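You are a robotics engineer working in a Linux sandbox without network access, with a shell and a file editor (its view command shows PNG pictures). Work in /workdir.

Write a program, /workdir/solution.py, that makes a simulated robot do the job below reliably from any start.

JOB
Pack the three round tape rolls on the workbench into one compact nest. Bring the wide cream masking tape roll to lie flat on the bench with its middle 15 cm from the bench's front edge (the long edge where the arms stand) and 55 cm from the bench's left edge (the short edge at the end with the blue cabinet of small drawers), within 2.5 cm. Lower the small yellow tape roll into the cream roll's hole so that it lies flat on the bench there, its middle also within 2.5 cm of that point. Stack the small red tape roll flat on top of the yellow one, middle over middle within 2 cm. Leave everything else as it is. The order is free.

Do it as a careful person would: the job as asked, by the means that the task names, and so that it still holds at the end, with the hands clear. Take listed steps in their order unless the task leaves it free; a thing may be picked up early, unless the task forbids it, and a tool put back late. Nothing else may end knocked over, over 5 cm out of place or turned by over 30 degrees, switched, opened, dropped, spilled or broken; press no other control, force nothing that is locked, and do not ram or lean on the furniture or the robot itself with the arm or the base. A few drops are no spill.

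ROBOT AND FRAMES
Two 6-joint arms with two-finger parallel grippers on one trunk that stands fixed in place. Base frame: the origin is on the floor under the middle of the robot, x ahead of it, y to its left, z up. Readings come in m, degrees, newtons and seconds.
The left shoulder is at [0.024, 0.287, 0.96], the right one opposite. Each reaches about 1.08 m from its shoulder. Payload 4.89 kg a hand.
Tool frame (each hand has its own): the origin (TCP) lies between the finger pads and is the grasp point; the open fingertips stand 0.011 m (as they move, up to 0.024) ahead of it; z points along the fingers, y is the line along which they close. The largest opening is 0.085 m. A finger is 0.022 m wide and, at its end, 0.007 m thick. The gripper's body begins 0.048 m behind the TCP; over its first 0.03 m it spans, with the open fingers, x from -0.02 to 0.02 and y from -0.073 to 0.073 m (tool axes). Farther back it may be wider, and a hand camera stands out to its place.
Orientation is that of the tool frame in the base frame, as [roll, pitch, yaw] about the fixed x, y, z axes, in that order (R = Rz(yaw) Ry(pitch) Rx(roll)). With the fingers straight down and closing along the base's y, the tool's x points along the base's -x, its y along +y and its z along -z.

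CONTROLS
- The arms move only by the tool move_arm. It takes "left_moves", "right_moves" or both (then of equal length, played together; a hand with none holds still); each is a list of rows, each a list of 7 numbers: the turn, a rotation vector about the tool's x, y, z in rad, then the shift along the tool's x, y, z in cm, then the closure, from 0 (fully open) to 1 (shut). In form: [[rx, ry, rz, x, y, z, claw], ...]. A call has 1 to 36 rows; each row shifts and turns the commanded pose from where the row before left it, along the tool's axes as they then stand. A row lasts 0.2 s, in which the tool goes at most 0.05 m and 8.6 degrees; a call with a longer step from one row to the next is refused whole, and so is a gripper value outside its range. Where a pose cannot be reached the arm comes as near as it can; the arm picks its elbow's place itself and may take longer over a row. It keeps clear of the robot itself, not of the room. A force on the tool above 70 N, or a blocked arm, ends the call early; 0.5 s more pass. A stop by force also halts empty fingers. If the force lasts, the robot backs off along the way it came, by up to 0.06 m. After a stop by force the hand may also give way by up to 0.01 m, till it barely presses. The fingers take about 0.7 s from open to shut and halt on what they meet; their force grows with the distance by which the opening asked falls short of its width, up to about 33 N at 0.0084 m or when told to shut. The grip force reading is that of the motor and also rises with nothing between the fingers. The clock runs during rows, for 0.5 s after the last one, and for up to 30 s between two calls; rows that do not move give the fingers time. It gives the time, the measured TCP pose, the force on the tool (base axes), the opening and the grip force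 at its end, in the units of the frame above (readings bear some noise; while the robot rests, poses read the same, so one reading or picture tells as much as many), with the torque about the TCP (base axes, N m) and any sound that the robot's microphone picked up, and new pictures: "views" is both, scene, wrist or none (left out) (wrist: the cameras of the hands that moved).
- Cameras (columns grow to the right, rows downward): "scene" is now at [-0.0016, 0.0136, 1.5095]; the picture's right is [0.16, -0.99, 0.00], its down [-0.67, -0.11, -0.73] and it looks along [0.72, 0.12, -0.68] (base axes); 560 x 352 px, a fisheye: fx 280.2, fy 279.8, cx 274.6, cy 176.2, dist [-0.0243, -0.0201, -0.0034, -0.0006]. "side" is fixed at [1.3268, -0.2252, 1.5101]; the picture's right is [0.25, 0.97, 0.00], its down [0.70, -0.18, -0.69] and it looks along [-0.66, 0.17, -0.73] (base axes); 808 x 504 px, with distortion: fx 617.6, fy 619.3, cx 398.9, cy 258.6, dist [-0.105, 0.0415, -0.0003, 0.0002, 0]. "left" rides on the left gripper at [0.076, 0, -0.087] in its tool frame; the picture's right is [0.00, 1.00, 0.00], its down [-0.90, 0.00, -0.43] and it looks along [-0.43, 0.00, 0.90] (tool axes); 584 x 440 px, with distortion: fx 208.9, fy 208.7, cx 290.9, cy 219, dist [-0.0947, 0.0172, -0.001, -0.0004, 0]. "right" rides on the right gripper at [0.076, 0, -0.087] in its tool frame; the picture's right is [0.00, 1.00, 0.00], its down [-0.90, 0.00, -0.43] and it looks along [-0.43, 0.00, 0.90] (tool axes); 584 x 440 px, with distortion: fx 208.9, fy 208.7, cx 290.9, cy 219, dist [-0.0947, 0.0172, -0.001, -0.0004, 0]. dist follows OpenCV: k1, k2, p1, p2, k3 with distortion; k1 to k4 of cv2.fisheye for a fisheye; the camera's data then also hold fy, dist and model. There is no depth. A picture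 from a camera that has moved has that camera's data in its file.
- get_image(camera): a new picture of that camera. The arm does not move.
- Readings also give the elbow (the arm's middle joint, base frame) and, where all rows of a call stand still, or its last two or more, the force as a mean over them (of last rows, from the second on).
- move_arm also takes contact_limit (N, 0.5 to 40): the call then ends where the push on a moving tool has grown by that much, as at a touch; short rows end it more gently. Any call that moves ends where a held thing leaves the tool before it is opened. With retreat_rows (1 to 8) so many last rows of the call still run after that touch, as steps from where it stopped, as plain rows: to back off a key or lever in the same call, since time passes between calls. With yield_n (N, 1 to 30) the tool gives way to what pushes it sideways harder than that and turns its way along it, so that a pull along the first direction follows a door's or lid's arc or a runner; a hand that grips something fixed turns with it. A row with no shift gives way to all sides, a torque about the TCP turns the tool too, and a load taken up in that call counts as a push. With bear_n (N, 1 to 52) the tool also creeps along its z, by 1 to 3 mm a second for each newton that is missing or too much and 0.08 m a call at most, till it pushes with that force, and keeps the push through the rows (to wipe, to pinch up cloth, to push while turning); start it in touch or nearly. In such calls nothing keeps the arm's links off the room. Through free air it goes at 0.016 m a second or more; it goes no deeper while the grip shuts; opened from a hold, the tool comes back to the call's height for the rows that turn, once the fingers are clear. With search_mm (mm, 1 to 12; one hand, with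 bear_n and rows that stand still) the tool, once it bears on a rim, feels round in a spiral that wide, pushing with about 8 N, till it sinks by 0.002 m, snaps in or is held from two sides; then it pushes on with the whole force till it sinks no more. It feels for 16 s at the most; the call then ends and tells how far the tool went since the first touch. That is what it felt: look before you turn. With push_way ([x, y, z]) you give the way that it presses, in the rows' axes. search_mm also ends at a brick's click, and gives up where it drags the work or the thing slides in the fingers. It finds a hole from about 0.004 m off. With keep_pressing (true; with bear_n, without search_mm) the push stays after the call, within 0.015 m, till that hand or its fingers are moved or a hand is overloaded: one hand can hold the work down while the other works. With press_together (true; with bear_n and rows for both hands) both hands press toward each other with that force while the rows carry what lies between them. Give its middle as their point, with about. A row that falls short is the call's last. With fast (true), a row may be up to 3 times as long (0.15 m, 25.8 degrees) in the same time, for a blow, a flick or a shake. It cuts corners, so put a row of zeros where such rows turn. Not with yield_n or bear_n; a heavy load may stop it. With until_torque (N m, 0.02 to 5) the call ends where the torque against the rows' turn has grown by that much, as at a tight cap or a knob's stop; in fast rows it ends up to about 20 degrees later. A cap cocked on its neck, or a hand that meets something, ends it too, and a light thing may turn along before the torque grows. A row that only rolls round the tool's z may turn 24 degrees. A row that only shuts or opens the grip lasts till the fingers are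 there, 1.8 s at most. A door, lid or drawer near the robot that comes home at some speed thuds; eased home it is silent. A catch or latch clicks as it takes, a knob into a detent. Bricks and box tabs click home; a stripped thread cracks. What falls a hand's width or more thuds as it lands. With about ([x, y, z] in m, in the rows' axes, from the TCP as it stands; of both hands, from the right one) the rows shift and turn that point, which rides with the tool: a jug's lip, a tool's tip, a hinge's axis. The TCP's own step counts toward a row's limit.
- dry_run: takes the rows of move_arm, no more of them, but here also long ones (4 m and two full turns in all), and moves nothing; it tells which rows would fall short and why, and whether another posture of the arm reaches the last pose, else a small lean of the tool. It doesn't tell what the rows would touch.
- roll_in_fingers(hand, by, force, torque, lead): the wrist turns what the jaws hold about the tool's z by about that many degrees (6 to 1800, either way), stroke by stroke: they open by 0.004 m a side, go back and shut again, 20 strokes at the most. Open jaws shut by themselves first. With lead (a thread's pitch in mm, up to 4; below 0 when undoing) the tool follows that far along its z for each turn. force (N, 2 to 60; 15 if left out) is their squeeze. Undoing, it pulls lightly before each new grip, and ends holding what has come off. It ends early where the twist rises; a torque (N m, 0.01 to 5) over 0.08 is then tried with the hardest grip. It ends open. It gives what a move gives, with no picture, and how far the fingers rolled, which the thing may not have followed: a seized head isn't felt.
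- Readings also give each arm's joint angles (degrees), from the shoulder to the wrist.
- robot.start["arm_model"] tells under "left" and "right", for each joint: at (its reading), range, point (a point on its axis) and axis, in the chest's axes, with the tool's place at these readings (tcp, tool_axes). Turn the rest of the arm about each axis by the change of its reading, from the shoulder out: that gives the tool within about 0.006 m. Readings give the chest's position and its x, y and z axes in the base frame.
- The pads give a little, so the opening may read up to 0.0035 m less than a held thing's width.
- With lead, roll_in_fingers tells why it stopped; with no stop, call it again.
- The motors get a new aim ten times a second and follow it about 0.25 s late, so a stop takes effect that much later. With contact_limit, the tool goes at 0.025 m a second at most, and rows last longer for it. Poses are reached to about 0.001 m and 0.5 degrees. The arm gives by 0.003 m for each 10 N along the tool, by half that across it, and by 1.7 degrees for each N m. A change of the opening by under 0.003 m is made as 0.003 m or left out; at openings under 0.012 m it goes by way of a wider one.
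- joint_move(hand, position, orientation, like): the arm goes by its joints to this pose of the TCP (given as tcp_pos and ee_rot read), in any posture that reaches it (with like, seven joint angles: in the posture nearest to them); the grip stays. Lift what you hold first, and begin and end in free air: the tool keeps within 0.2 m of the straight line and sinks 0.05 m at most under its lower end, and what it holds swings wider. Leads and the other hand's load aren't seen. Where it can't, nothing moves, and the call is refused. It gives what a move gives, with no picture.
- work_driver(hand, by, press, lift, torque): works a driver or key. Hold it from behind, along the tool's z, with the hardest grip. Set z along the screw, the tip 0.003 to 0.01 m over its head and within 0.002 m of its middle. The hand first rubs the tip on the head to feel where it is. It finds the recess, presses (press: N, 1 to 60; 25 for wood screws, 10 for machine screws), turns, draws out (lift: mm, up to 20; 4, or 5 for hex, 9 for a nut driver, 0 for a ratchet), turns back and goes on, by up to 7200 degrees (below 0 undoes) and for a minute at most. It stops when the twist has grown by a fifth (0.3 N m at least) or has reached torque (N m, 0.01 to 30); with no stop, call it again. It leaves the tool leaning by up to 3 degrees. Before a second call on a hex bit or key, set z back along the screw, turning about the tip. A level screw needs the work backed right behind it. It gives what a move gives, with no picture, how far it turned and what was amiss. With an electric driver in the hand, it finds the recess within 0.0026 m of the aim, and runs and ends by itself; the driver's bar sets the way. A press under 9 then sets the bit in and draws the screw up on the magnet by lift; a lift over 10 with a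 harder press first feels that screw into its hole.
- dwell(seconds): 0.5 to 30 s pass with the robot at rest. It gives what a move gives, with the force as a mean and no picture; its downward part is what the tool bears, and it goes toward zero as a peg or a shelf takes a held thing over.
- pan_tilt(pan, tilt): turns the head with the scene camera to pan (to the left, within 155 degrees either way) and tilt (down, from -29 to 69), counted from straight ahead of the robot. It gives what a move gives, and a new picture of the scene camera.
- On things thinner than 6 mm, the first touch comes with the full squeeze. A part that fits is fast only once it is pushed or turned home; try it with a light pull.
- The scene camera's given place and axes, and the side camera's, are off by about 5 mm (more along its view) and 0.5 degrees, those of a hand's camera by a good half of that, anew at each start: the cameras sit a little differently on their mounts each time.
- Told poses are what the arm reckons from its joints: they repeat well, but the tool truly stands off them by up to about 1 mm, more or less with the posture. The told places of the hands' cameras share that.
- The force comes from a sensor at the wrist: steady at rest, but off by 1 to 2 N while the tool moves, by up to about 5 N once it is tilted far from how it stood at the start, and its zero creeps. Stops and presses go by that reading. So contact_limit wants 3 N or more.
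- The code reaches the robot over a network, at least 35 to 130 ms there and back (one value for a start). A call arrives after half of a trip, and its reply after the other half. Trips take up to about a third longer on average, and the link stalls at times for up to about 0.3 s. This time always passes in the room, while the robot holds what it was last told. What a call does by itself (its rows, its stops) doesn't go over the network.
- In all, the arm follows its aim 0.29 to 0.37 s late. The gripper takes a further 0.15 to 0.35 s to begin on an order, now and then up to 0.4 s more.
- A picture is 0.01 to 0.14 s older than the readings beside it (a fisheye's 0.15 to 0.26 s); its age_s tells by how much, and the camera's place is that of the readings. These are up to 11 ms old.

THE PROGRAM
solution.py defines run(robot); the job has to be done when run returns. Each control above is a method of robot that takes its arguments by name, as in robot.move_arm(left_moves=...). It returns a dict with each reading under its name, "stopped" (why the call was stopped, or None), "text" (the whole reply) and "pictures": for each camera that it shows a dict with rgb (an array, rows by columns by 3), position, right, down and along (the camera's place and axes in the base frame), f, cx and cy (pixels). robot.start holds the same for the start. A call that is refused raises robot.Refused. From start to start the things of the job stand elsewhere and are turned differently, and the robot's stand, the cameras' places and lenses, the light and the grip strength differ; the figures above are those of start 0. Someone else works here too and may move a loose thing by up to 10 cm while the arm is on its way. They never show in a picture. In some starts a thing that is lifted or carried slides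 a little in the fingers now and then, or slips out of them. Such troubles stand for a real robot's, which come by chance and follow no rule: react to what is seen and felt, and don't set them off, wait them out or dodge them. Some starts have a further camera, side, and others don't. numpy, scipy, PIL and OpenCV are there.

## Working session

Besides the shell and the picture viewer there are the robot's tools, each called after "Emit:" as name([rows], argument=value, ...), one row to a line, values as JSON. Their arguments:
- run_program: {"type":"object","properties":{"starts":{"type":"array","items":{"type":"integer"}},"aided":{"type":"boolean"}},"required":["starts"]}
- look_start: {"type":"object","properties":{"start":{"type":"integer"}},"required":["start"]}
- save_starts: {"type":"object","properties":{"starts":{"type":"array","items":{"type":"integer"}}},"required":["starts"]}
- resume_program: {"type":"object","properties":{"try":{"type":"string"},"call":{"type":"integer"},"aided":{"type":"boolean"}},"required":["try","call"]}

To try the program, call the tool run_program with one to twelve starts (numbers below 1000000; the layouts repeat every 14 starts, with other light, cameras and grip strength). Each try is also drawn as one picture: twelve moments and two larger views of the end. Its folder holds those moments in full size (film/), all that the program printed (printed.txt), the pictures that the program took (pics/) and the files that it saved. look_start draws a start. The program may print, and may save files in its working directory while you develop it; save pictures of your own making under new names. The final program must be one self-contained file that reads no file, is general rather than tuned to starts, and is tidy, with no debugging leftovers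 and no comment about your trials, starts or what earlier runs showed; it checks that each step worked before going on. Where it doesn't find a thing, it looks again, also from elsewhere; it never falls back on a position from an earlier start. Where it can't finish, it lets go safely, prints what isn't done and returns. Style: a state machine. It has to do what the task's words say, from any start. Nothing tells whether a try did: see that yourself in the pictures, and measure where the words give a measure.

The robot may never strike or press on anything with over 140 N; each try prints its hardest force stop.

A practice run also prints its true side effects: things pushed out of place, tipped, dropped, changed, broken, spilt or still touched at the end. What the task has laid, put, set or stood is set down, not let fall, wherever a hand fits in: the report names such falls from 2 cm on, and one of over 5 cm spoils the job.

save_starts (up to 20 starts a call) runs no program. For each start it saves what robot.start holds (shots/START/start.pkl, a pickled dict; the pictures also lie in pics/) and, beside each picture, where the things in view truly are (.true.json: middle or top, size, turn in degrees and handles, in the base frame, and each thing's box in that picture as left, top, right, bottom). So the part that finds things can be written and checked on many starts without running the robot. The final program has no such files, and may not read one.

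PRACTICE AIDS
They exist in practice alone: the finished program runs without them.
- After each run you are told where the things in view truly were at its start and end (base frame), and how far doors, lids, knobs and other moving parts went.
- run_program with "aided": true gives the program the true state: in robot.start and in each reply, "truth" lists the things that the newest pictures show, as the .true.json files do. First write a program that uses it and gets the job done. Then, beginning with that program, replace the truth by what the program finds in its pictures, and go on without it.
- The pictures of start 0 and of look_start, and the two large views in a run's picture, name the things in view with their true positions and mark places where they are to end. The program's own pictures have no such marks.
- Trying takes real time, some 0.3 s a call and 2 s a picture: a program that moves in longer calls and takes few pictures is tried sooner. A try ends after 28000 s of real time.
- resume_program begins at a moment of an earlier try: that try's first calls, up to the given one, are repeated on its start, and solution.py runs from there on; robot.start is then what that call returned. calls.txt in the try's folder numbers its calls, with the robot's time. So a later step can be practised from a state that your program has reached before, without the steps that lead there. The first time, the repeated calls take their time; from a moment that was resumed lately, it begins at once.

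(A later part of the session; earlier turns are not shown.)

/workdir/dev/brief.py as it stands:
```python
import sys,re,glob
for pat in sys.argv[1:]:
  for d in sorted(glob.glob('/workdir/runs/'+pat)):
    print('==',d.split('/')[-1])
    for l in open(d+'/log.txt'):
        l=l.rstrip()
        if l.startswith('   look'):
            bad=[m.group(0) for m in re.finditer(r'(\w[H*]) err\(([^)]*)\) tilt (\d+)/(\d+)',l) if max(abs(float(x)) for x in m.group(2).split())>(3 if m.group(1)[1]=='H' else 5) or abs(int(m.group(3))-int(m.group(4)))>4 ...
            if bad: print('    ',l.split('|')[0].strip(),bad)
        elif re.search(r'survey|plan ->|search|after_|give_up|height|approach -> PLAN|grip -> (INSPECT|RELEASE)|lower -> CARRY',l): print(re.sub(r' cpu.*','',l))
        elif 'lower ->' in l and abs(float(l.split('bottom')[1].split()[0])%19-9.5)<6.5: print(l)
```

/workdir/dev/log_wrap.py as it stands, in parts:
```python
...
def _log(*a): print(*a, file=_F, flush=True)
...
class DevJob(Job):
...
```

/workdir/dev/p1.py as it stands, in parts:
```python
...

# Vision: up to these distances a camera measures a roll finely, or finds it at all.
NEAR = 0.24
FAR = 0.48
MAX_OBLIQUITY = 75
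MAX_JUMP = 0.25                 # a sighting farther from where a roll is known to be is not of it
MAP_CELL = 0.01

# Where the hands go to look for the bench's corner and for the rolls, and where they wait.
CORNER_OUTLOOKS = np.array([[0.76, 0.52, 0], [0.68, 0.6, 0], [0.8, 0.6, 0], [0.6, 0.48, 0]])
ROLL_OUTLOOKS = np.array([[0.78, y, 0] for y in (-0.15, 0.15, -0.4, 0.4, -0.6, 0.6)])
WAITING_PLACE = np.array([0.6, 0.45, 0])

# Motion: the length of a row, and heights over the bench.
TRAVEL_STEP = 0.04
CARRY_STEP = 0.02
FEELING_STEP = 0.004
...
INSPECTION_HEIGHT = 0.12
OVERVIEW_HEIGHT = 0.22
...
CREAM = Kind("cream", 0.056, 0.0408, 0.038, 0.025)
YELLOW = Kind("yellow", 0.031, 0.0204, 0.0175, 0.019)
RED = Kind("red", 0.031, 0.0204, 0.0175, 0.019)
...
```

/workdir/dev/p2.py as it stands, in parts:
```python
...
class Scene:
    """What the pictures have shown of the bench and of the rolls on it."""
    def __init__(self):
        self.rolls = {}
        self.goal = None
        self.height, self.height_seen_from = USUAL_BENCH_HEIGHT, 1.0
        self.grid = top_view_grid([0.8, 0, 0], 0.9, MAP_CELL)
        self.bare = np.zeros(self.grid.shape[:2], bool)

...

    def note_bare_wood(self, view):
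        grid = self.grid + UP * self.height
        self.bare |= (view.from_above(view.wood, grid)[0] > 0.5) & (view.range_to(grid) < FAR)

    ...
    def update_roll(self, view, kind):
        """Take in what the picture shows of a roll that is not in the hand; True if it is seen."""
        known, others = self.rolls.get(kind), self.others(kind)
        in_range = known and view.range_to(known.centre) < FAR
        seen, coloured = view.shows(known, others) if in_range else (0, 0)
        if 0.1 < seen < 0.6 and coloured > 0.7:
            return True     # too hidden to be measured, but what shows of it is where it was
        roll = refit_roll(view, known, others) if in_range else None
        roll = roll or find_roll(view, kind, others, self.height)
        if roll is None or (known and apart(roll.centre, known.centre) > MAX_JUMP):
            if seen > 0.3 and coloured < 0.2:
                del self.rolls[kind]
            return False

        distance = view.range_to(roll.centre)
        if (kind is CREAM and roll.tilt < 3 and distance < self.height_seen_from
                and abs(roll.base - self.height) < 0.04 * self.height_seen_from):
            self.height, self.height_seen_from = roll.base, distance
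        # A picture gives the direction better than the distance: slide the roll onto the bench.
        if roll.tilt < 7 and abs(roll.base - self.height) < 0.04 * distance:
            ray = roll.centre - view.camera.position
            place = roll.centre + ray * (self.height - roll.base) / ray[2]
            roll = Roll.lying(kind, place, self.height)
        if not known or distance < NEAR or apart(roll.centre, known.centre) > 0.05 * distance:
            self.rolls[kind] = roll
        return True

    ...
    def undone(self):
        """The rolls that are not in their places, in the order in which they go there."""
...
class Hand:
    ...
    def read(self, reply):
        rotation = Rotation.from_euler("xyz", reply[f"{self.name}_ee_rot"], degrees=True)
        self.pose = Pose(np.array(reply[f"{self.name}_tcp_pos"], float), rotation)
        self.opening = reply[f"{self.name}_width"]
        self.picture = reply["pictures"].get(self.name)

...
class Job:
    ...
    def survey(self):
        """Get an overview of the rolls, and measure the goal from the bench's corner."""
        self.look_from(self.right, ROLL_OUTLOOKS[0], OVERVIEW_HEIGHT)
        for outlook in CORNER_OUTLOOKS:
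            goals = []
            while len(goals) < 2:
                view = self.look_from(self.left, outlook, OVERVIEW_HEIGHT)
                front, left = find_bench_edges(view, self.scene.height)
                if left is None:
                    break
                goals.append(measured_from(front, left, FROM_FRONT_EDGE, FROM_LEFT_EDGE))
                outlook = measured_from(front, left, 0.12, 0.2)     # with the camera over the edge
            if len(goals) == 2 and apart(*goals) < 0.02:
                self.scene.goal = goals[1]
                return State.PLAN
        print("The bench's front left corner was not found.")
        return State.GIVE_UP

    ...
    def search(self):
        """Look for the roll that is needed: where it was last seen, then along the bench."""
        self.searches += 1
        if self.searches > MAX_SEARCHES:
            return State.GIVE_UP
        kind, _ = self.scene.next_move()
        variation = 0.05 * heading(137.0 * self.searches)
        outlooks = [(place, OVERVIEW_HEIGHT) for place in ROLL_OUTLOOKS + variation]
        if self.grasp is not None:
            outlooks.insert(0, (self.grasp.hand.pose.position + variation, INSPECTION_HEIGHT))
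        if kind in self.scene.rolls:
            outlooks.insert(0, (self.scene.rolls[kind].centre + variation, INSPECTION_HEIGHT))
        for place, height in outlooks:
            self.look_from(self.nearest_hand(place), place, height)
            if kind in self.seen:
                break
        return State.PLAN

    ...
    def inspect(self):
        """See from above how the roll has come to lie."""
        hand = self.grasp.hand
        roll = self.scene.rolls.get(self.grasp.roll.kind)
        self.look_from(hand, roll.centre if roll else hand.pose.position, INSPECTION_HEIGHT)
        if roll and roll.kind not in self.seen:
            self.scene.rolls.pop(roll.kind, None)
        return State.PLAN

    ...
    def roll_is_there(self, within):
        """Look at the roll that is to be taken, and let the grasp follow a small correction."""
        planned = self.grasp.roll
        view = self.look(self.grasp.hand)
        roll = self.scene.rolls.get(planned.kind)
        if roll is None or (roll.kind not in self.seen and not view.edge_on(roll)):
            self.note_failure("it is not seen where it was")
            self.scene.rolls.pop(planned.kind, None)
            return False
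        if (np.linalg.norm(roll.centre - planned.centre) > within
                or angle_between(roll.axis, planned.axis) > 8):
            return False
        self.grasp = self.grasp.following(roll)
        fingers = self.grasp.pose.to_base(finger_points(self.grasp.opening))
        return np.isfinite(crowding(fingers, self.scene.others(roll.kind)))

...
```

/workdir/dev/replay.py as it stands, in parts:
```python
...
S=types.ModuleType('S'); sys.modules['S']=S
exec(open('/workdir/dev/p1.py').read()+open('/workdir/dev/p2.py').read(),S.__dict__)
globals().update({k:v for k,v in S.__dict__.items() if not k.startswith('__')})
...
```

```bash
cd /workdir && python3 dev/brief.py '015_*' | grep -v "after_inspect.*tilt 0 true" | cut -c1-130
```

```text
== 015_start0
14.4 survey -> PLAN goal [0.88029098 0.20249852 0.        ] height 0.7756
14.4 plan -> APPROACH left cream NEST at (882.8 -25.6 788.1) ang [62. -0. -0.] w 20 open 43
22.9 approach -> PLAN 
22.9 plan -> SEARCH 
66.0 search -> PLAN 
66.0 plan -> SEARCH 
79.4 search -> PLAN 
79.4 plan -> APPROACH left cream NEST at (922.3 57.0 792.9) ang [-38.  12.  -0.] w 20 open 43
106.6 plan -> APPROACH right yellow aside at (877.4 -172.0 785.1) ang [17. -0. -0.] w 62 open 85
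127.8 after_slip -> RELEASE 
134.0 plan -> APPROACH right yellow aside at (848.7 -101.5 789.7) ang [22. -0. -0.] w 62 open 85
149.7 after_slip -> RELEASE 
155.9 plan -> APPROACH left yellow NEST at (812.0 -3.8 789.7) ang [-29.  -0.  -0.] w 17 open 35
after_DROP yellow off 69 dir -51
after_inspect yellow look 36 est off 75 base 12 tilt 33 true [(16, 33), (0, 0)]
186.7 plan -> APPROACH left yellow aside at (931.1 147.5 802.2) ang [-37.   7. -10.] w 62 open 85
195.7 grip -> INSPECT 
after_inspect yellow look 40 est off 74 base 13 tilt 33 true [(16, 33), (0, 0)]
200.8 plan -> APPROACH left yellow aside at (931.4 147.6 802.4) ang [-14.  14. -25.] w 62 open 85
213.4 after_slip -> RELEASE 
after_inspect yellow look 44 est off 72 base 13 tilt 33 true [(16, 34), (0, 0)]
219.6 plan -> APPROACH left yellow aside at (925.3 145.5 802.9) ang [-60.  17.   5.] w 62 open 85
236.2 after_slip -> RELEASE 
243.4 plan -> APPROACH right red aside at (861.4 -303.4 789.7) ang [ 8. -0. -0.] w 62 open 85
275.2 plan -> APPROACH left red NEST at (810.7 0.3 789.7) ang [-29.  -0.  -0.] w 62 open 85
294.8 after_slip -> RELEASE 
300.5 plan -> APPROACH left red NEST at (811.5 -1.1 789.7) ang [-59.  -0.  -0.] w 62 open 85
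after_DROP red off 66 dir -3
after_inspect red look 65 est off 77 base 11 tilt 30 true [(0, 0), (15, 31)]
326.9 plan -> APPROACH left red aside at (958.5 198.9 800.7) ang [-13.   8.   2.] w 62 open 85
356.0 plan -> APPROACH left red NEST at (830.4 360.0 789.7) ang [-4. -0. -0.] w 62 open 85
after_DROP red off 71 dir -19
after_inspect red look 78 est off 70 base 12 tilt 36 true [(0, 0), (17, 37)]
380.1 plan -> APPROACH left red aside at (948.2 182.5 801.9) ang [-16.  14.  -2.] w 62 open 85
400.8 lower -> RELEASE bottom -7.3 cpu 0.0
407.8 plan -> APPROACH left red NEST at (820.0 349.9 789.7) ang [-5. -0. -0.] w 62 open 85
after_DROP red off 61 dir -11
after_inspect red look 90 est off 79 base 11 tilt 29 true [(0, 0), (14, 30)]
432.0 plan -> APPROACH left red aside at (959.0 191.0 800.2) ang [-13.   9.   2.] w 62 open 85
461.1 plan -> APPROACH left red NEST at (830.4 360.7 789.7) ang [-4. -0. -0.] w 62 open 85
after_inspect red look 103 est off 2 base 19 tilt 1 true [(0, 0), (19, 0)]
485.4 plan -> WITHDRAW 
height 0.7802038035068289
== 015_start1
12.3 survey -> PLAN goal [0.88004858 0.25041906 0.        ] height 0.7787
12.3 plan -> APPROACH left cream NEST at (862.5 34.3 791.2) ang [-71.  -0.  -0.] w 20 open 43
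31.4 after_slip -> RELEASE 
39.4 plan -> APPROACH left cream NEST at (874.0 184.4 793.1) ang [-16.  -0.  -0.] w 20 open 43
65.4 plan -> APPROACH right yellow aside at (858.3 -87.7 789.5) ang [23. -0. -0.] w 62 open 85
96.3 plan -> APPROACH left yellow NEST at (799.0 10.1 790.1) ang [-29.  -0.  -0.] w 17 open 35
after_DROP yellow off 70 dir 16
after_inspect yellow look 25 est off 79 base 11 tilt 28 true [(14, 28), (0, 0)]
130.6 plan -> APPROACH left yellow aside at (955.4 274.0 801.3) ang [ 8. 11.  6.] w 62 open 85
     look 30 l (820.3 400.4 852.5) w8.1 ['yH err(126.9 -125.8 52.1) tilt 28/0']
148.1 after_slip -> RELEASE 
155.1 plan -> APPROACH left yellow NEST at (828.0 398.4 790.3) ang [-2. -0. -0.] w 17 open 35
171.1 after_slip -> RELEASE 
177.9 plan -> APPROACH right red aside at (875.4 -228.7 790.1) ang [13. -0. -0.] w 62 open 85
212.0 plan -> APPROACH left red NEST at (809.9 -0.0 790.3) ang [-29.  -0.  -0.] w 62 open 85
233.4 after_slip -> RELEASE 
239.8 plan -> APPROACH left red NEST at (821.6 29.5 790.3) ang [-27.  -0.  -0.] w 62 open 85
after_DROP red off 62 dir -2
after_inspect red look 53 est off 71 base 12 tilt 35 true [(0, 0), (16, 35)]
265.6 plan -> APPROACH left red aside at (950.1 245.7 802.8) ang [-9. 15.  4.] w 62 open 85
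287.1 lower -> RELEASE bottom -7.2 cpu 0.0
294.1 plan -> APPROACH left red NEST at (831.2 400.3 790.2) ang [-1. -0. -0.] w 62 open 85
after_DROP red off 63 dir 0
after_inspect red look 65 est off 71 base 12 tilt 35 true [(0, 0), (16, 35)]
318.7 plan -> APPROACH left red aside at (949.5 247.7 802.3) ang [-8. 15.  5.] w 62 open 85
344.0 lower -> RELEASE bottom -5.6 cpu 0.0
351.0 plan -> APPROACH left red NEST at (827.8 399.9 790.4) ang [-2. -0. -0.] w 62 open 85
after_DROP red off 60 dir -37
after_inspect red look 79 est off 81 base 10 tilt 28 true [(0, 0), (13, 28)]
375.9 plan -> APPROACH left red aside at (942.0 199.3 800.2) ang [-32.  10.  -6.] w 62 open 85
399.5 lower -> RELEASE bottom -3.7 cpu 0.0
406.9 plan -> APPROACH left red NEST at (829.0 399.6 790.4) ang [-2. -0. -0.] w 62 open 85
after_inspect red look 92 est off 3 base 19 tilt 2 true [(0, 0), (19, 0)]
432.7 plan -> WITHDRAW 
height 0.7808513271281464
```

```bash
cd /workdir && grep -B3 after_slip runs/015_start0/log.txt runs/015_start1/log.txt -h | grep -v "^--" | cut -c1-135; echo; sed -n 5,22p runs/015_start0/log.txt | cut -c1-70
```

```text
   look 24 r (874.8 -170.6 847.5) w61.6 | r* err(-0.6 -0.4 0.7) tilt 0/0 | yH err(0.3 -0.7 -1.2) tilt 0/0 | c* err(-0.2 -0.2 0.7) tilt 
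125.8 carry -> CARRY  cpu 0.1
     stop stopped in row 8 (right hand): the held  F [0.7, -0.2, 0.5] w 0.0492
127.8 after_slip -> RELEASE  cpu 0.0
   look 29 r (848.4 -101.6 840.1) w61.6 | r* err(-0.6 -0.4 0.7) tilt 0/0 | yH err(-0.3 -0.5 -1.4) tilt 0/0 | c* err(-0.2 -0.2 0.7) tilt
147.7 carry -> CARRY  cpu 0.1
     stop stopped in row 6 (right hand): the held  F [1.3, -0.3, 0.3] w 0.0503
149.7 after_slip -> RELEASE  cpu 0.0
   look 43 l (924.8 140.3 822.0) w85.1 | r | c* err(-0.2 -0.0 0.7) tilt 0/0 | y* err(0.8 -0.8 -0.6) tilt 33/33
212.3 grip -> CARRY  cpu 0.1
     stop stopped in row 2 (left hand): the held t F [-1.1, -0.6, -1.6] w 0.0503
213.4 after_slip -> RELEASE  cpu 0.0
   look 48 l (923.9 148.7 863.1) w60.8 | r | c* err(0.5 -1.5 0.7) tilt 0/0 | yH err(1.1 -1.0 -0.8) tilt 33/34
234.0 carry -> CARRY  cpu 0.1
     stop stopped in row 7 (left hand): the held t F [0.9, -0.2, -0.8] w 0.0
236.2 after_slip -> RELEASE  cpu 0.0
   look 58 l (812.0 0.4 807.7) w85.1 | r* err(0.6 -0.4 0.7) tilt 0/0 | c* err(0.3 -0.3 0.7) tilt 0/0 | y
293.4 grip -> CARRY  cpu 0.1
     stop stopped in row 2 (left hand): the held t F [0.2, -0.3, -0.8] w 0.0492
294.8 after_slip -> RELEASE  cpu 0.0
   look 6 l (820.0 18.5 846.9) w16.4 | r | y | cH err(-0.6 -0.1 1.0) tilt 0/1
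28.7 carry -> CARRY  cpu 0.1
     stop stopped in row 11 (left hand): the held  F [0.6, -0.1, -1.2] w 0.0
31.4 after_slip -> RELEASE  cpu 0.0
144.5 carry -> CARRY  cpu 0.1
     stop stopped in row 1 (left hand): the held t F [0.6, 0.8, -0.4] w 0.0081
   look 30 l (820.3 400.4 852.5) w8.1 | r | yH err(126.9 -125.8 52.1) tilt 28/0 | c* err(-0.9 -0.2 1.3) tilt 0/0
148.1 after_slip -> RELEASE  cpu 0.0
   look 35 l (829.2 421.1 849.8) w16.1 | r | yH err(-0.4 0.2 -0.2) tilt 0/0 | c* err(-0.9 -0.2 1.3) tilt 0/0
168.6 carry -> CARRY  cpu 0.0
     stop stopped in row 8 (left hand): the held t F [0.4, 0.7, -0.9] w 0.0
171.1 after_slip -> RELEASE  cpu 0.0
   look 46 l (810.7 1.0 846.1) w61.7 | rH err(-0.5 -0.3 1.1) tilt 0/0 | y | c* err(-1.2 0.4 1.3) tilt 0/0
231.8 carry -> CARRY  cpu 0.1
     stop stopped in row 5 (left hand): the held t F [0.1, 0.0, -1.0] w 0.0357
233.4 after_slip -> RELEASE  cpu 0.0

14.4 plan -> APPROACH left cream NEST at (882.8 -25.6 788.1) ang [62. 
   look 3 l (844.9 -3.1 877.1) w42.8 | r | y* err(1.4 -2.0 -3.9) tilt 
   look 4 l (841.8 -3.8 843.6) w42.8 | r | y* err(1.4 -2.0 -3.9) tilt 
22.9 approach -> PLAN  cpu 0.3
22.9 plan -> SEARCH  cpu 0.0
   look 5 l (805.1 30.5 900.0) w85.1 | r | y
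   look 6 r (744.0 -115.7 999.7) w85.1 | r* err(-1.4 -0.8 0.5) tilt 0/
   look 7 l (742.6 184.5 1000.9) w85.1 | r | y
   look 8 r (743.8 -366.8 999.2) w85.1 | r* err(-1.4 -0.8 0.5) tilt 0/
   look 9 l (743.8 435.7 1000.5) w85.1 | r | y
   look 10 r (742.7 -566.0 1001.4) w85.1 | r* err(-1.4 -0.8 0.5) tilt 
   look 11 l (744.6 633.8 1001.4) w85.1 | r | y
66.0 search -> PLAN  cpu 0.6
66.0 plan -> SEARCH  cpu 0.0
   look 12 l (748.0 583.6 900.2) w85.1 | r | y
   look 13 r (783.2 -199.3 999.8) w85.1 | r* err(-1.4 -0.8 0.5) tilt 0
   look 14 l (783.1 99.8 1001.1) w85.1 | r | y* err(1.4 -2.0 -3.9) til
79.4 search -> PLAN  cpu 0.3
```

```bash
cd /workdir && python3 - <<'EOF'
def edit(f,pairs):
    p=open(f).read()
    for a,b in pairs:
        assert p.count(a)==1,(a,p.count(a))
        p=p.replace(a,b)
    open(f,'w').write(p)
edit('dev/p1.py',[
('''# Where the hands go to look for the bench's corner and for the rolls, and where they wait.
CORNER_OUTLOOKS''','''# Where the hands go for a first look, to look for the bench's corner, and to wait.
FIRST_OUTLOOK = np.array([0.78, -0.15, 0])
CORNER_OUTLOOKS'''),
('''ROLL_OUTLOOKS = np.array([[0.78, y, 0] for y in (-0.15, 0.15, -0.4, 0.4, -0.6, 0.6)])
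WAITING_PLACE = np.array([0.6, 0.45, 0])
''','''WAITING_PLACE = np.array([0.6, 0.45, 0])

# Where they go to look for a roll along the bench, counted from the goal.
SWEEP = np.array([[0, y, 0] for y in (-0.1, -0.35, -0.6, 0.15, -0.85, 0.35)])
'''),
('''MAX_OBLIQUITY = 75
MAX_JUMP = 0.25                 # a sighting farther from where a roll is known to be is not of it
''','''MAX_OBLIQUITY = 75              # of the line of sight against a roll's axis
MAX_JUMP = 0.25                 # a sighting farther from a roll's known place is something else
'''),
('''# Vision: up to these distances a camera measures a roll finely, or finds it at all.
NEAR = 0.24
FAR = 0.48
''','''# Vision.
NEAR = 0.24                     # up to this distance a camera measures a roll finely
FAR = 0.48                      # and up to this one it finds it at all
'''),
])
edit('dev/p2.py',[
('''        self.rolls = {}
        self.goal = None
''','''        self.rolls = {}
        self.lost = {}      # rolls that have gone from view, as they last lay
        self.goal = None
'''),
('''    def note_bare_wood(self, view):
''','''    def lose(self, kind):
        if kind in self.rolls:
            self.lost[kind] = self.rolls.pop(kind)

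    def note_bare_wood(self, view):
'''),
('''                del self.rolls[kind]
''','''                self.lose(kind)
'''),
('''            self.scene.rolls.pop(roll.kind, None)
''','''            self.scene.lose(roll.kind)
'''),
('''            self.scene.rolls.pop(planned.kind, None)
''','''            self.scene.lose(planned.kind)
'''),
('ROLL_OUTLOOKS[0]','FIRST_OUTLOOK'),
('''        outlooks = [(place, OVERVIEW_HEIGHT) for place in ROLL_OUTLOOKS + variation]
        if self.grasp is not None:
            outlooks.insert(0, (self.grasp.hand.pose.position + variation, INSPECTION_HEIGHT))
        if kind in self.scene.rolls:
            outlooks.insert(0, (self.scene.rolls[kind].centre + variation, INSPECTION_HEIGHT))
        for place, height in outlooks:
''','''        last = self.scene.rolls.get(kind) or self.scene.lost.get(kind)
        outlooks = [(last.centre - variation, INSPECTION_HEIGHT),
                    (last.centre + variation, OVERVIEW_HEIGHT)] if last else []
        outlooks += [(place, OVERVIEW_HEIGHT) for place in self.scene.goal + SWEEP - variation]
        for place, height in outlooks:
'''),
])
EOF
grep -n "ROLL_OUTLOOKS" dev/p1.py dev/p2.py; awk 'length>100{print FILENAME": "FNR": "length": "$0}' dev/p1.py dev/p2.py
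cat > dev/stress_search.py <<'EOF'

_st = dict(blind=0, done=set())
_upd0 = Scene.update_roll
def _upd(self, view, kind):
    if kind is _st.get('kind') and _st['blind'] > 0:
        _st['blind'] -= 1
        self.lose(kind)
        return False
    return _upd0(self, view, kind)
Scene.update_roll = _upd
_plan0 = DevJob.plan
def _plan(self):
    u = self.scene.undone()
    if u and u[0] not in _st['done']:
        k = u[0]; _st['done'].add(k); _st['kind'] = k; _st['blind'] = {CREAM: 17, YELLOW: 0, RED: 0}[k]; self.scene.lose(k)
        if k is RED: self.scene.lost.pop(k, None)
        _log('after_BLIND', k.name)
    return _plan0(self)
DevJob.plan = _plan
EOF
cat dev/p1.py dev/p2.py dev/log_wrap.py dev/stress_search.py > solution.py
```

```text
(no output)
```

Emit:
run_program(starts=[0,9], aided=true)

```text
start 0: the program ran to its end; ended at 314 s after 178 calls; force stops 0; side effects: none; picture: runs/016_start0/film.png
truly, at the start (base frame, m): masking tape middle [0.882, -0.026, 0.792], turned 61.0 degrees; workbench front strip top [0.855, -0.1, 0.78], turned -90.0 degrees; insulating tape middle [0.876, -0.17, 0.789], turned 173.0 degrees; insulating tape middle [0.862, -0.303, 0.789], turned -136.0 degrees
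truly, at the end (base frame, m): masking tape middle [0.882, 0.2, 0.792], turned 61.0 degrees; workbench front strip top [0.855, -0.1, 0.78], turned -90.0 degrees; insulating tape middle [0.887, 0.194, 0.789], turned 179.0 degrees; insulating tape middle [0.884, 0.197, 0.808], turned -128.0 degrees; tester spring contact middle [1.026, 0.215, 0.79], slid to -0.0 (shut 0.0, open 0.002); tester key middle [1.045, 0.166, 0.807], slid to -0.0 (shut 0.0, open 0.002); solder wire dispenser middle [1.026, 0.344, 0.788], turned -87.0 degrees; parts tester middle [1.064, 0.19, 0.793], turned -90.0 degrees; old 100 F capacitor c10 middle [1.044, -0.003, 0.786], turned -71.0 degrees; old 100 F capacitor c11 middle [1.047, -0.01, 0.786], turned -71.0 degrees; brown power board middle [1.041, -0.035, 0.792], turned to -0.0 degrees (shut -12.0, open 35.0); brown headphone board middle [1.07, 0.002, 0.786], turned to 0.0 degrees (shut -30.0, open 30.0); four-wire ribbon middle [1.058, -0.029, 0.788], turned to 0.0 degrees (shut -35.0, open 5.0); solder chamber middle [1.161, 0.289, 0.801], turned 90.0 degrees; tweezers leg middle [1.013, 0.542, 0.783], turned to -0.0 degrees (shut 0.0, open 4.0); tweezers middle [1.018, 0.531, 0.783], turned -86.0 degrees
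truly, parts that move: brown power board turns from -12 (shut) to 35 (open) degrees: -0 at the start, -0 to -0 on the way, -0 at the end; four-wire ribbon turns from -35 (shut) to 5 (open) degrees: 0 at the start, 0 to 0 on the way, 0 at the end; brown headphone board turns from -30 (shut) to 30 (open) degrees: 0 at the start, 0 to 0 on the way, 0 at the end; nippers handle turns from 0 (shut) to 21 (open) degrees: -0 at the start, -0 to -0 on the way, -0 at the end; volume wheel turns from 0 (shut) to 240 (open) degrees: -0 at the start, -0 to -0 on the way, -0 at the end; tweezers leg turns from 0 (shut) to 4 (open) degrees: -0 at the start, -0 to -0 on the way, -0 at the end; vice jaw slides from 0 (shut) to 8 (open) mm: -0 at the start, -0 to -0 on the way, -0 at the end; tester spring contact slides from 0 (shut) to 2 (open) mm: -0 at the start, -0 to -0 on the way, -0 at the end
The yellow roll: it slipped out of the fingers.
The red roll: it slipped out of the fingers.
Done: the three rolls are nested at the goal.

start 9: the program ran to its end; ended at 287 s after 162 calls; force stops 0; side effects: none; picture: runs/016_start9/film.png
truly, at the start (base frame, m): masking tape middle [0.81, 0.028, 0.792], turned -128.0 degrees; workbench front strip top [0.755, -0.05, 0.78], turned -90.0 degrees; insulating tape middle [0.803, -0.135, 0.789], turned 36.0 degrees; insulating tape middle [0.809, -0.311, 0.789], turned -141.0 degrees; tester spring contact middle [0.926, 0.265, 0.79], slid to -0.0 (shut 0.0, open 0.002); tester key middle [0.945, 0.216, 0.807], slid to -0.0 (shut 0.0, open 0.002); soldering iron middle [0.969, -0.15, 0.797], turned -89.0 degrees; solder wire dispenser middle [0.926, 0.394, 0.788], turned -87.0 degrees; parts tester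 middle [0.964, 0.24, 0.793], turned -90.0 degrees; electric screwdriver middle [1.002, -0.175, 0.79], turned -135.0 degrees; wire nippers middle [1.032, -0.206, 0.786], turned -90.0 degrees; handheld battery drawer middle [0.99, -0.532, 0.788], slid to 0.0001 (shut 0.0, open 0.058); narrow sorting mat middle [1.059, -0.326, 0.782], turned -90.0 degrees; nippers handle middle [1.048, -0.241, 0.788], turned to -0.0 degrees (shut 0.0, open 21.0); old 100 F capacitor c11 middle [0.947, 0.04, 0.786], turned -71.0 degrees
truly, at the end (base frame, m): masking tape middle [0.783, 0.252, 0.792], turned -129.0 degrees; workbench front strip top [0.755, -0.05, 0.78], turned -90.0 degrees; insulating tape middle [0.78, 0.245, 0.789], turned 39.0 degrees; insulating tape middle [0.78, 0.247, 0.808], turned -141.0 degrees; tester spring contact middle [0.926, 0.265, 0.79], slid to -0.0 (shut 0.0, open 0.002); tester key middle [0.945, 0.216, 0.807], slid to -0.0 (shut 0.0, open 0.002); solder wire dispenser middle [0.926, 0.394, 0.788], turned -87.0 degrees; parts tester middle [0.964, 0.24, 0.793], turned -90.0 degrees; old 100 F capacitor c11 middle [0.947, 0.04, 0.786], turned -71.0 degrees; brown power board middle [0.941, 0.015, 0.792], turned to -0.0 degrees (shut -12.0, open 35.0); brown headphone board middle [0.97, 0.052, 0.786], turned to 0.0 degrees (shut -30.0, open 30.0); four-wire ribbon middle [0.958, 0.021, 0.788], turned to 0.0 degrees (shut -35.0, open 5.0); solder chamber middle [1.061, 0.339, 0.801], turned 90.0 degrees; tweezers leg middle [0.913, 0.592, 0.783], turned to -0.0 degrees (shut 0.0, open 4.0)
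truly, parts that move: tester spring contact slides from 0 (shut) to 2 (open) mm: -0 at the start, -0 to -0 on the way, -0 at the end; tester key slides from 0 (shut) to 2 (open) mm: -0 at the start, -0 to -0 on the way, -0 at the end; handheld battery drawer slides from 0 (shut) to 58 (open) mm: 0.1 at the start, 0.1 to 0.1 on the way, 0.1 at the end; nippers handle turns from 0 (shut) to 21 (open) degrees: -0 at the start, -0 to -0 on the way, -0 at the end; tweezers leg turns from 0 (shut) to 4 (open) degrees: -0 at the start, -0 to -0 on the way, -0 at the end; brown power board turns from -12 (shut) to 35 (open) degrees: -0 at the start, -0 to -0 on the way, -0 at the end; four-wire ribbon turns from -35 (shut) to 5 (open) degrees: 0 at the start, 0 to 0 on the way, 0 at the end; brown headphone board turns from -30 (shut) to 30 (open) degrees: 0 at the start, 0 to 0 on the way, 0 at the end
Done: the three rolls are nested at the goal.
```

```bash
cd /workdir && python3 dev/brief.py '016_*' | cut -c1-130; sed -n 5,30p runs/016_start0/log.txt | cut -c1-60
```

```text
== 016_start0
14.4 survey -> PLAN goal [0.8801594  0.20189143 0.        ] height 0.7756
after_BLIND cream
14.4 plan -> SEARCH 
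59.6 search -> PLAN 
59.6 plan -> SEARCH 
107.6 search -> PLAN 
107.6 plan -> SEARCH 
124.5 search -> PLAN 
124.5 plan -> APPROACH left cream NEST at (882.7 -28.5 790.7) ang [-14.  12.  -0.] w 20 open 43
after_BLIND yellow
153.5 plan -> SEARCH 
160.2 search -> PLAN 
160.2 plan -> APPROACH right yellow aside at (874.9 -170.8 790.3) ang [17. -0. -0.] w 62 open 85
176.1 after_slip -> RELEASE 
182.1 plan -> APPROACH left yellow NEST at (831.3 -59.5 790.3) ang [43. -0. -0.] w 17 open 35
211.0 lower -> RELEASE bottom 4.5 cpu 0.0
after_BLIND red
219.2 plan -> SEARCH 
228.2 search -> PLAN 
228.2 plan -> APPROACH right red aside at (860.3 -303.5 790.3) ang [ 8. -0. -0.] w 62 open 85
245.7 after_slip -> RELEASE 
251.9 plan -> APPROACH right red aside at (842.0 -189.8 790.3) ang [16. -0. -0.] w 62 open 85
279.1 plan -> APPROACH left red NEST at (810.0 -0.1 790.3) ang [-29.  -0.  -0.] w 62 open 85
311.4 plan -> WITHDRAW 
height 0.7807936942558417
== 016_start9
12.4 survey -> PLAN goal [0.78003623 0.24991168 0.        ] height 0.7777
after_BLIND cream
12.4 plan -> SEARCH 
53.8 search -> PLAN 
53.8 plan -> SEARCH 
99.3 search -> PLAN 
99.3 plan -> SEARCH 
113.3 search -> PLAN 
113.3 plan -> APPROACH left cream NEST at (810.0 27.3 790.8) ang [-28.  -0.  -0.] w 20 open 43
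after_BLIND yellow
141.2 plan -> SEARCH 
147.7 search -> PLAN 
147.7 plan -> APPROACH right yellow aside at (802.2 -135.5 790.1) ang [21. -0. -0.] w 62 open 85
174.7 plan -> APPROACH left yellow NEST at (728.7 -0.2 790.1) ang [-32.  -0.  -0.] w 17 open 35
after_BLIND red
211.4 plan -> SEARCH 
220.2 search -> PLAN 
220.2 plan -> APPROACH right red aside at (807.6 -310.9 790.1) ang [ 8. -0. -0.] w 62 open 85
250.2 plan -> APPROACH left red NEST at (728.5 -1.0 790.1) ang [-32.  -0.  -0.] w 62 open 85
284.4 plan -> WITHDRAW 
height 0.7805810843313429
after_BLIND cream
14.4 plan -> SEARCH  cpu 0.0
   look 3 r (863.8 -82.9 893.5) w85.1 | r* err(-1.4 -0.8 0.5
   look 4 l (793.6 36.6 997.4) w85.1 | r | y
   look 5 l (824.3 105.6 995.7) w85.1 | r | y* err(1.0 -1.9 
   look 6 r (859.9 -198.7 994.7) w85.1 | r* err(-1.4 -0.8 0.
   look 7 r (887.0 -431.8 994.9) w85.1 | r* err(-1.4 -0.8 0.
   look 8 l (877.6 322.1 993.5) w85.1 | r | y
   look 9 r (850.0 -661.4 994.5) w85.1 | r* err(-1.4 -0.8 0.
   look 10 l (877.7 512.3 994.7) w85.1 | r | y
59.6 search -> PLAN  cpu 0.5
59.6 plan -> SEARCH  cpu 0.0
   look 11 l (842.8 42.0 896.1) w85.1 | r* err(-1.4 -0.8 0.5
   look 12 r (822.1 -103.3 997.4) w85.1 | r* err(-1.4 -0.8 0
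   look 13 l (846.9 160.4 994.9) w85.1 | r | y* err(1.0 -1.9
   look 14 r (829.9 -115.8 995.9) w85.1 | r* err(-1.4 -0.8 0
   look 15 r (876.3 -348.5 994.9) w85.1 | r* err(-1.4 -0.8 0
   look 16 l (877.3 401.9 995.1) w85.1 | r | y
   look 17 r (866.3 -596.0 995.8) w85.1 | r* err(-1.4 -0.8 0
   look 18 l (866.8 600.2 995.4) w85.1 | r | y
107.6 search -> PLAN  cpu 0.4
107.6 plan -> SEARCH  cpu 0.0
   look 19 r (851.6 -64.2 896.8) w85.1 | r* err(-1.4 -0.8 0.
   look 20 l (806.8 64.8 996.3) w85.1 | r | y* err(1.2 -2.0 
124.5 search -> PLAN  cpu 0.1
124.5 plan -> APPROACH left cream NEST at (882.7 -28.5 790.7
```

```bash
cd /workdir && cat dev/p1.py dev/p2.py > solution.py && cp solution.py dev/final_v2.py && grep -c -i -E "truth|open\(|pickle|DEV" solution.py; diff dev/final_v1.py solution.py | head -120; md5sum solution.py
```

```text
0
45,47c45,49
< # Vision: up to these distances a camera measures a roll finely, or finds it at all.
< NEAR = 0.24
< FAR = 0.48
---
> # Vision.
> NEAR = 0.24                     # up to this distance a camera measures a roll finely
> FAR = 0.48                      # and up to this one it finds it at all
> MAX_OBLIQUITY = 75              # of the line of sight against a roll's axis
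> MAX_JUMP = 0.25                 # a sighting farther from a roll's known place is something else
50c52,53
< # Where the hands go to look for the bench's corner and for the rolls, and where they wait.
---
> # Where the hands go for a first look, to look for the bench's corner, and to wait.
> FIRST_OUTLOOK = np.array([0.78, -0.15, 0])
52d54
< ROLL_OUTLOOKS = np.array([[0.78, y, 0] for y in (-0.15, 0.15, -0.4, 0.4, -0.6, 0.6)])
54a57,59
> # Where they go to look for a roll along the bench, counted from the goal.
> SWEEP = np.array([[0, y, 0] for y in (-0.1, -0.35, -0.6, 0.15, -0.85, 0.35)])
> 
371a377,381
>     def edge_on(self, roll):
>         """Whether the roll's face is seen so obliquely that it looks like any thin line."""
>         eye = self.camera.position
>         return angle_between(roll.face(eye)[0], eye - roll.centre) > MAX_OBLIQUITY
> 
373a384,385
>         if self.edge_on(roll):
>             return 0.0, 0.0
558a571
>         self.lost = {}      # rolls that have gone from view, as they last lay
566a580,583
>     def lose(self, kind):
>         if kind in self.rolls:
>             self.lost[kind] = self.rolls.pop(kind)
> 
584c601
<         if roll is None:
---
>         if roll is None or (known and apart(roll.centre, known.centre) > MAX_JUMP):
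586c603
<                 del self.rolls[kind]
---
>                 self.lose(kind)
899c916
<         self.look_from(self.right, ROLL_OUTLOOKS[0], OVERVIEW_HEIGHT)
---
>         self.look_from(self.right, FIRST_OUTLOOK, OVERVIEW_HEIGHT)
944,948c961,964
<         outlooks = [(place, OVERVIEW_HEIGHT) for place in ROLL_OUTLOOKS + variation]
<         if self.grasp is not None:
<             outlooks.insert(0, (self.grasp.hand.pose.position + variation, INSPECTION_HEIGHT))
<         if kind in self.scene.rolls:
<             outlooks.insert(0, (self.scene.rolls[kind].centre + variation, INSPECTION_HEIGHT))
---
>         last = self.scene.rolls.get(kind) or self.scene.lost.get(kind)
>         outlooks = [(last.centre - variation, INSPECTION_HEIGHT),
>                     (last.centre + variation, OVERVIEW_HEIGHT)] if last else []
>         outlooks += [(place, OVERVIEW_HEIGHT) for place in self.scene.goal + SWEEP - variation]
1035c1051
<             self.scene.rolls.pop(roll.kind, None)
---
>             self.scene.lose(roll.kind)
1124,1125c1140,1142
<         self.look(self.grasp.hand)
<         if planned.kind not in self.seen:
---
>         view = self.look(self.grasp.hand)
>         roll = self.scene.rolls.get(planned.kind)
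>         if roll is None or (roll.kind not in self.seen and not view.edge_on(roll)):
1127c1144
<             self.scene.rolls.pop(planned.kind, None)
---
>             self.scene.lose(planned.kind)
1129d1145
<         roll = self.scene.rolls[planned.kind]
fe486095781374b5d0c53fe9e2858132  solution.py
```

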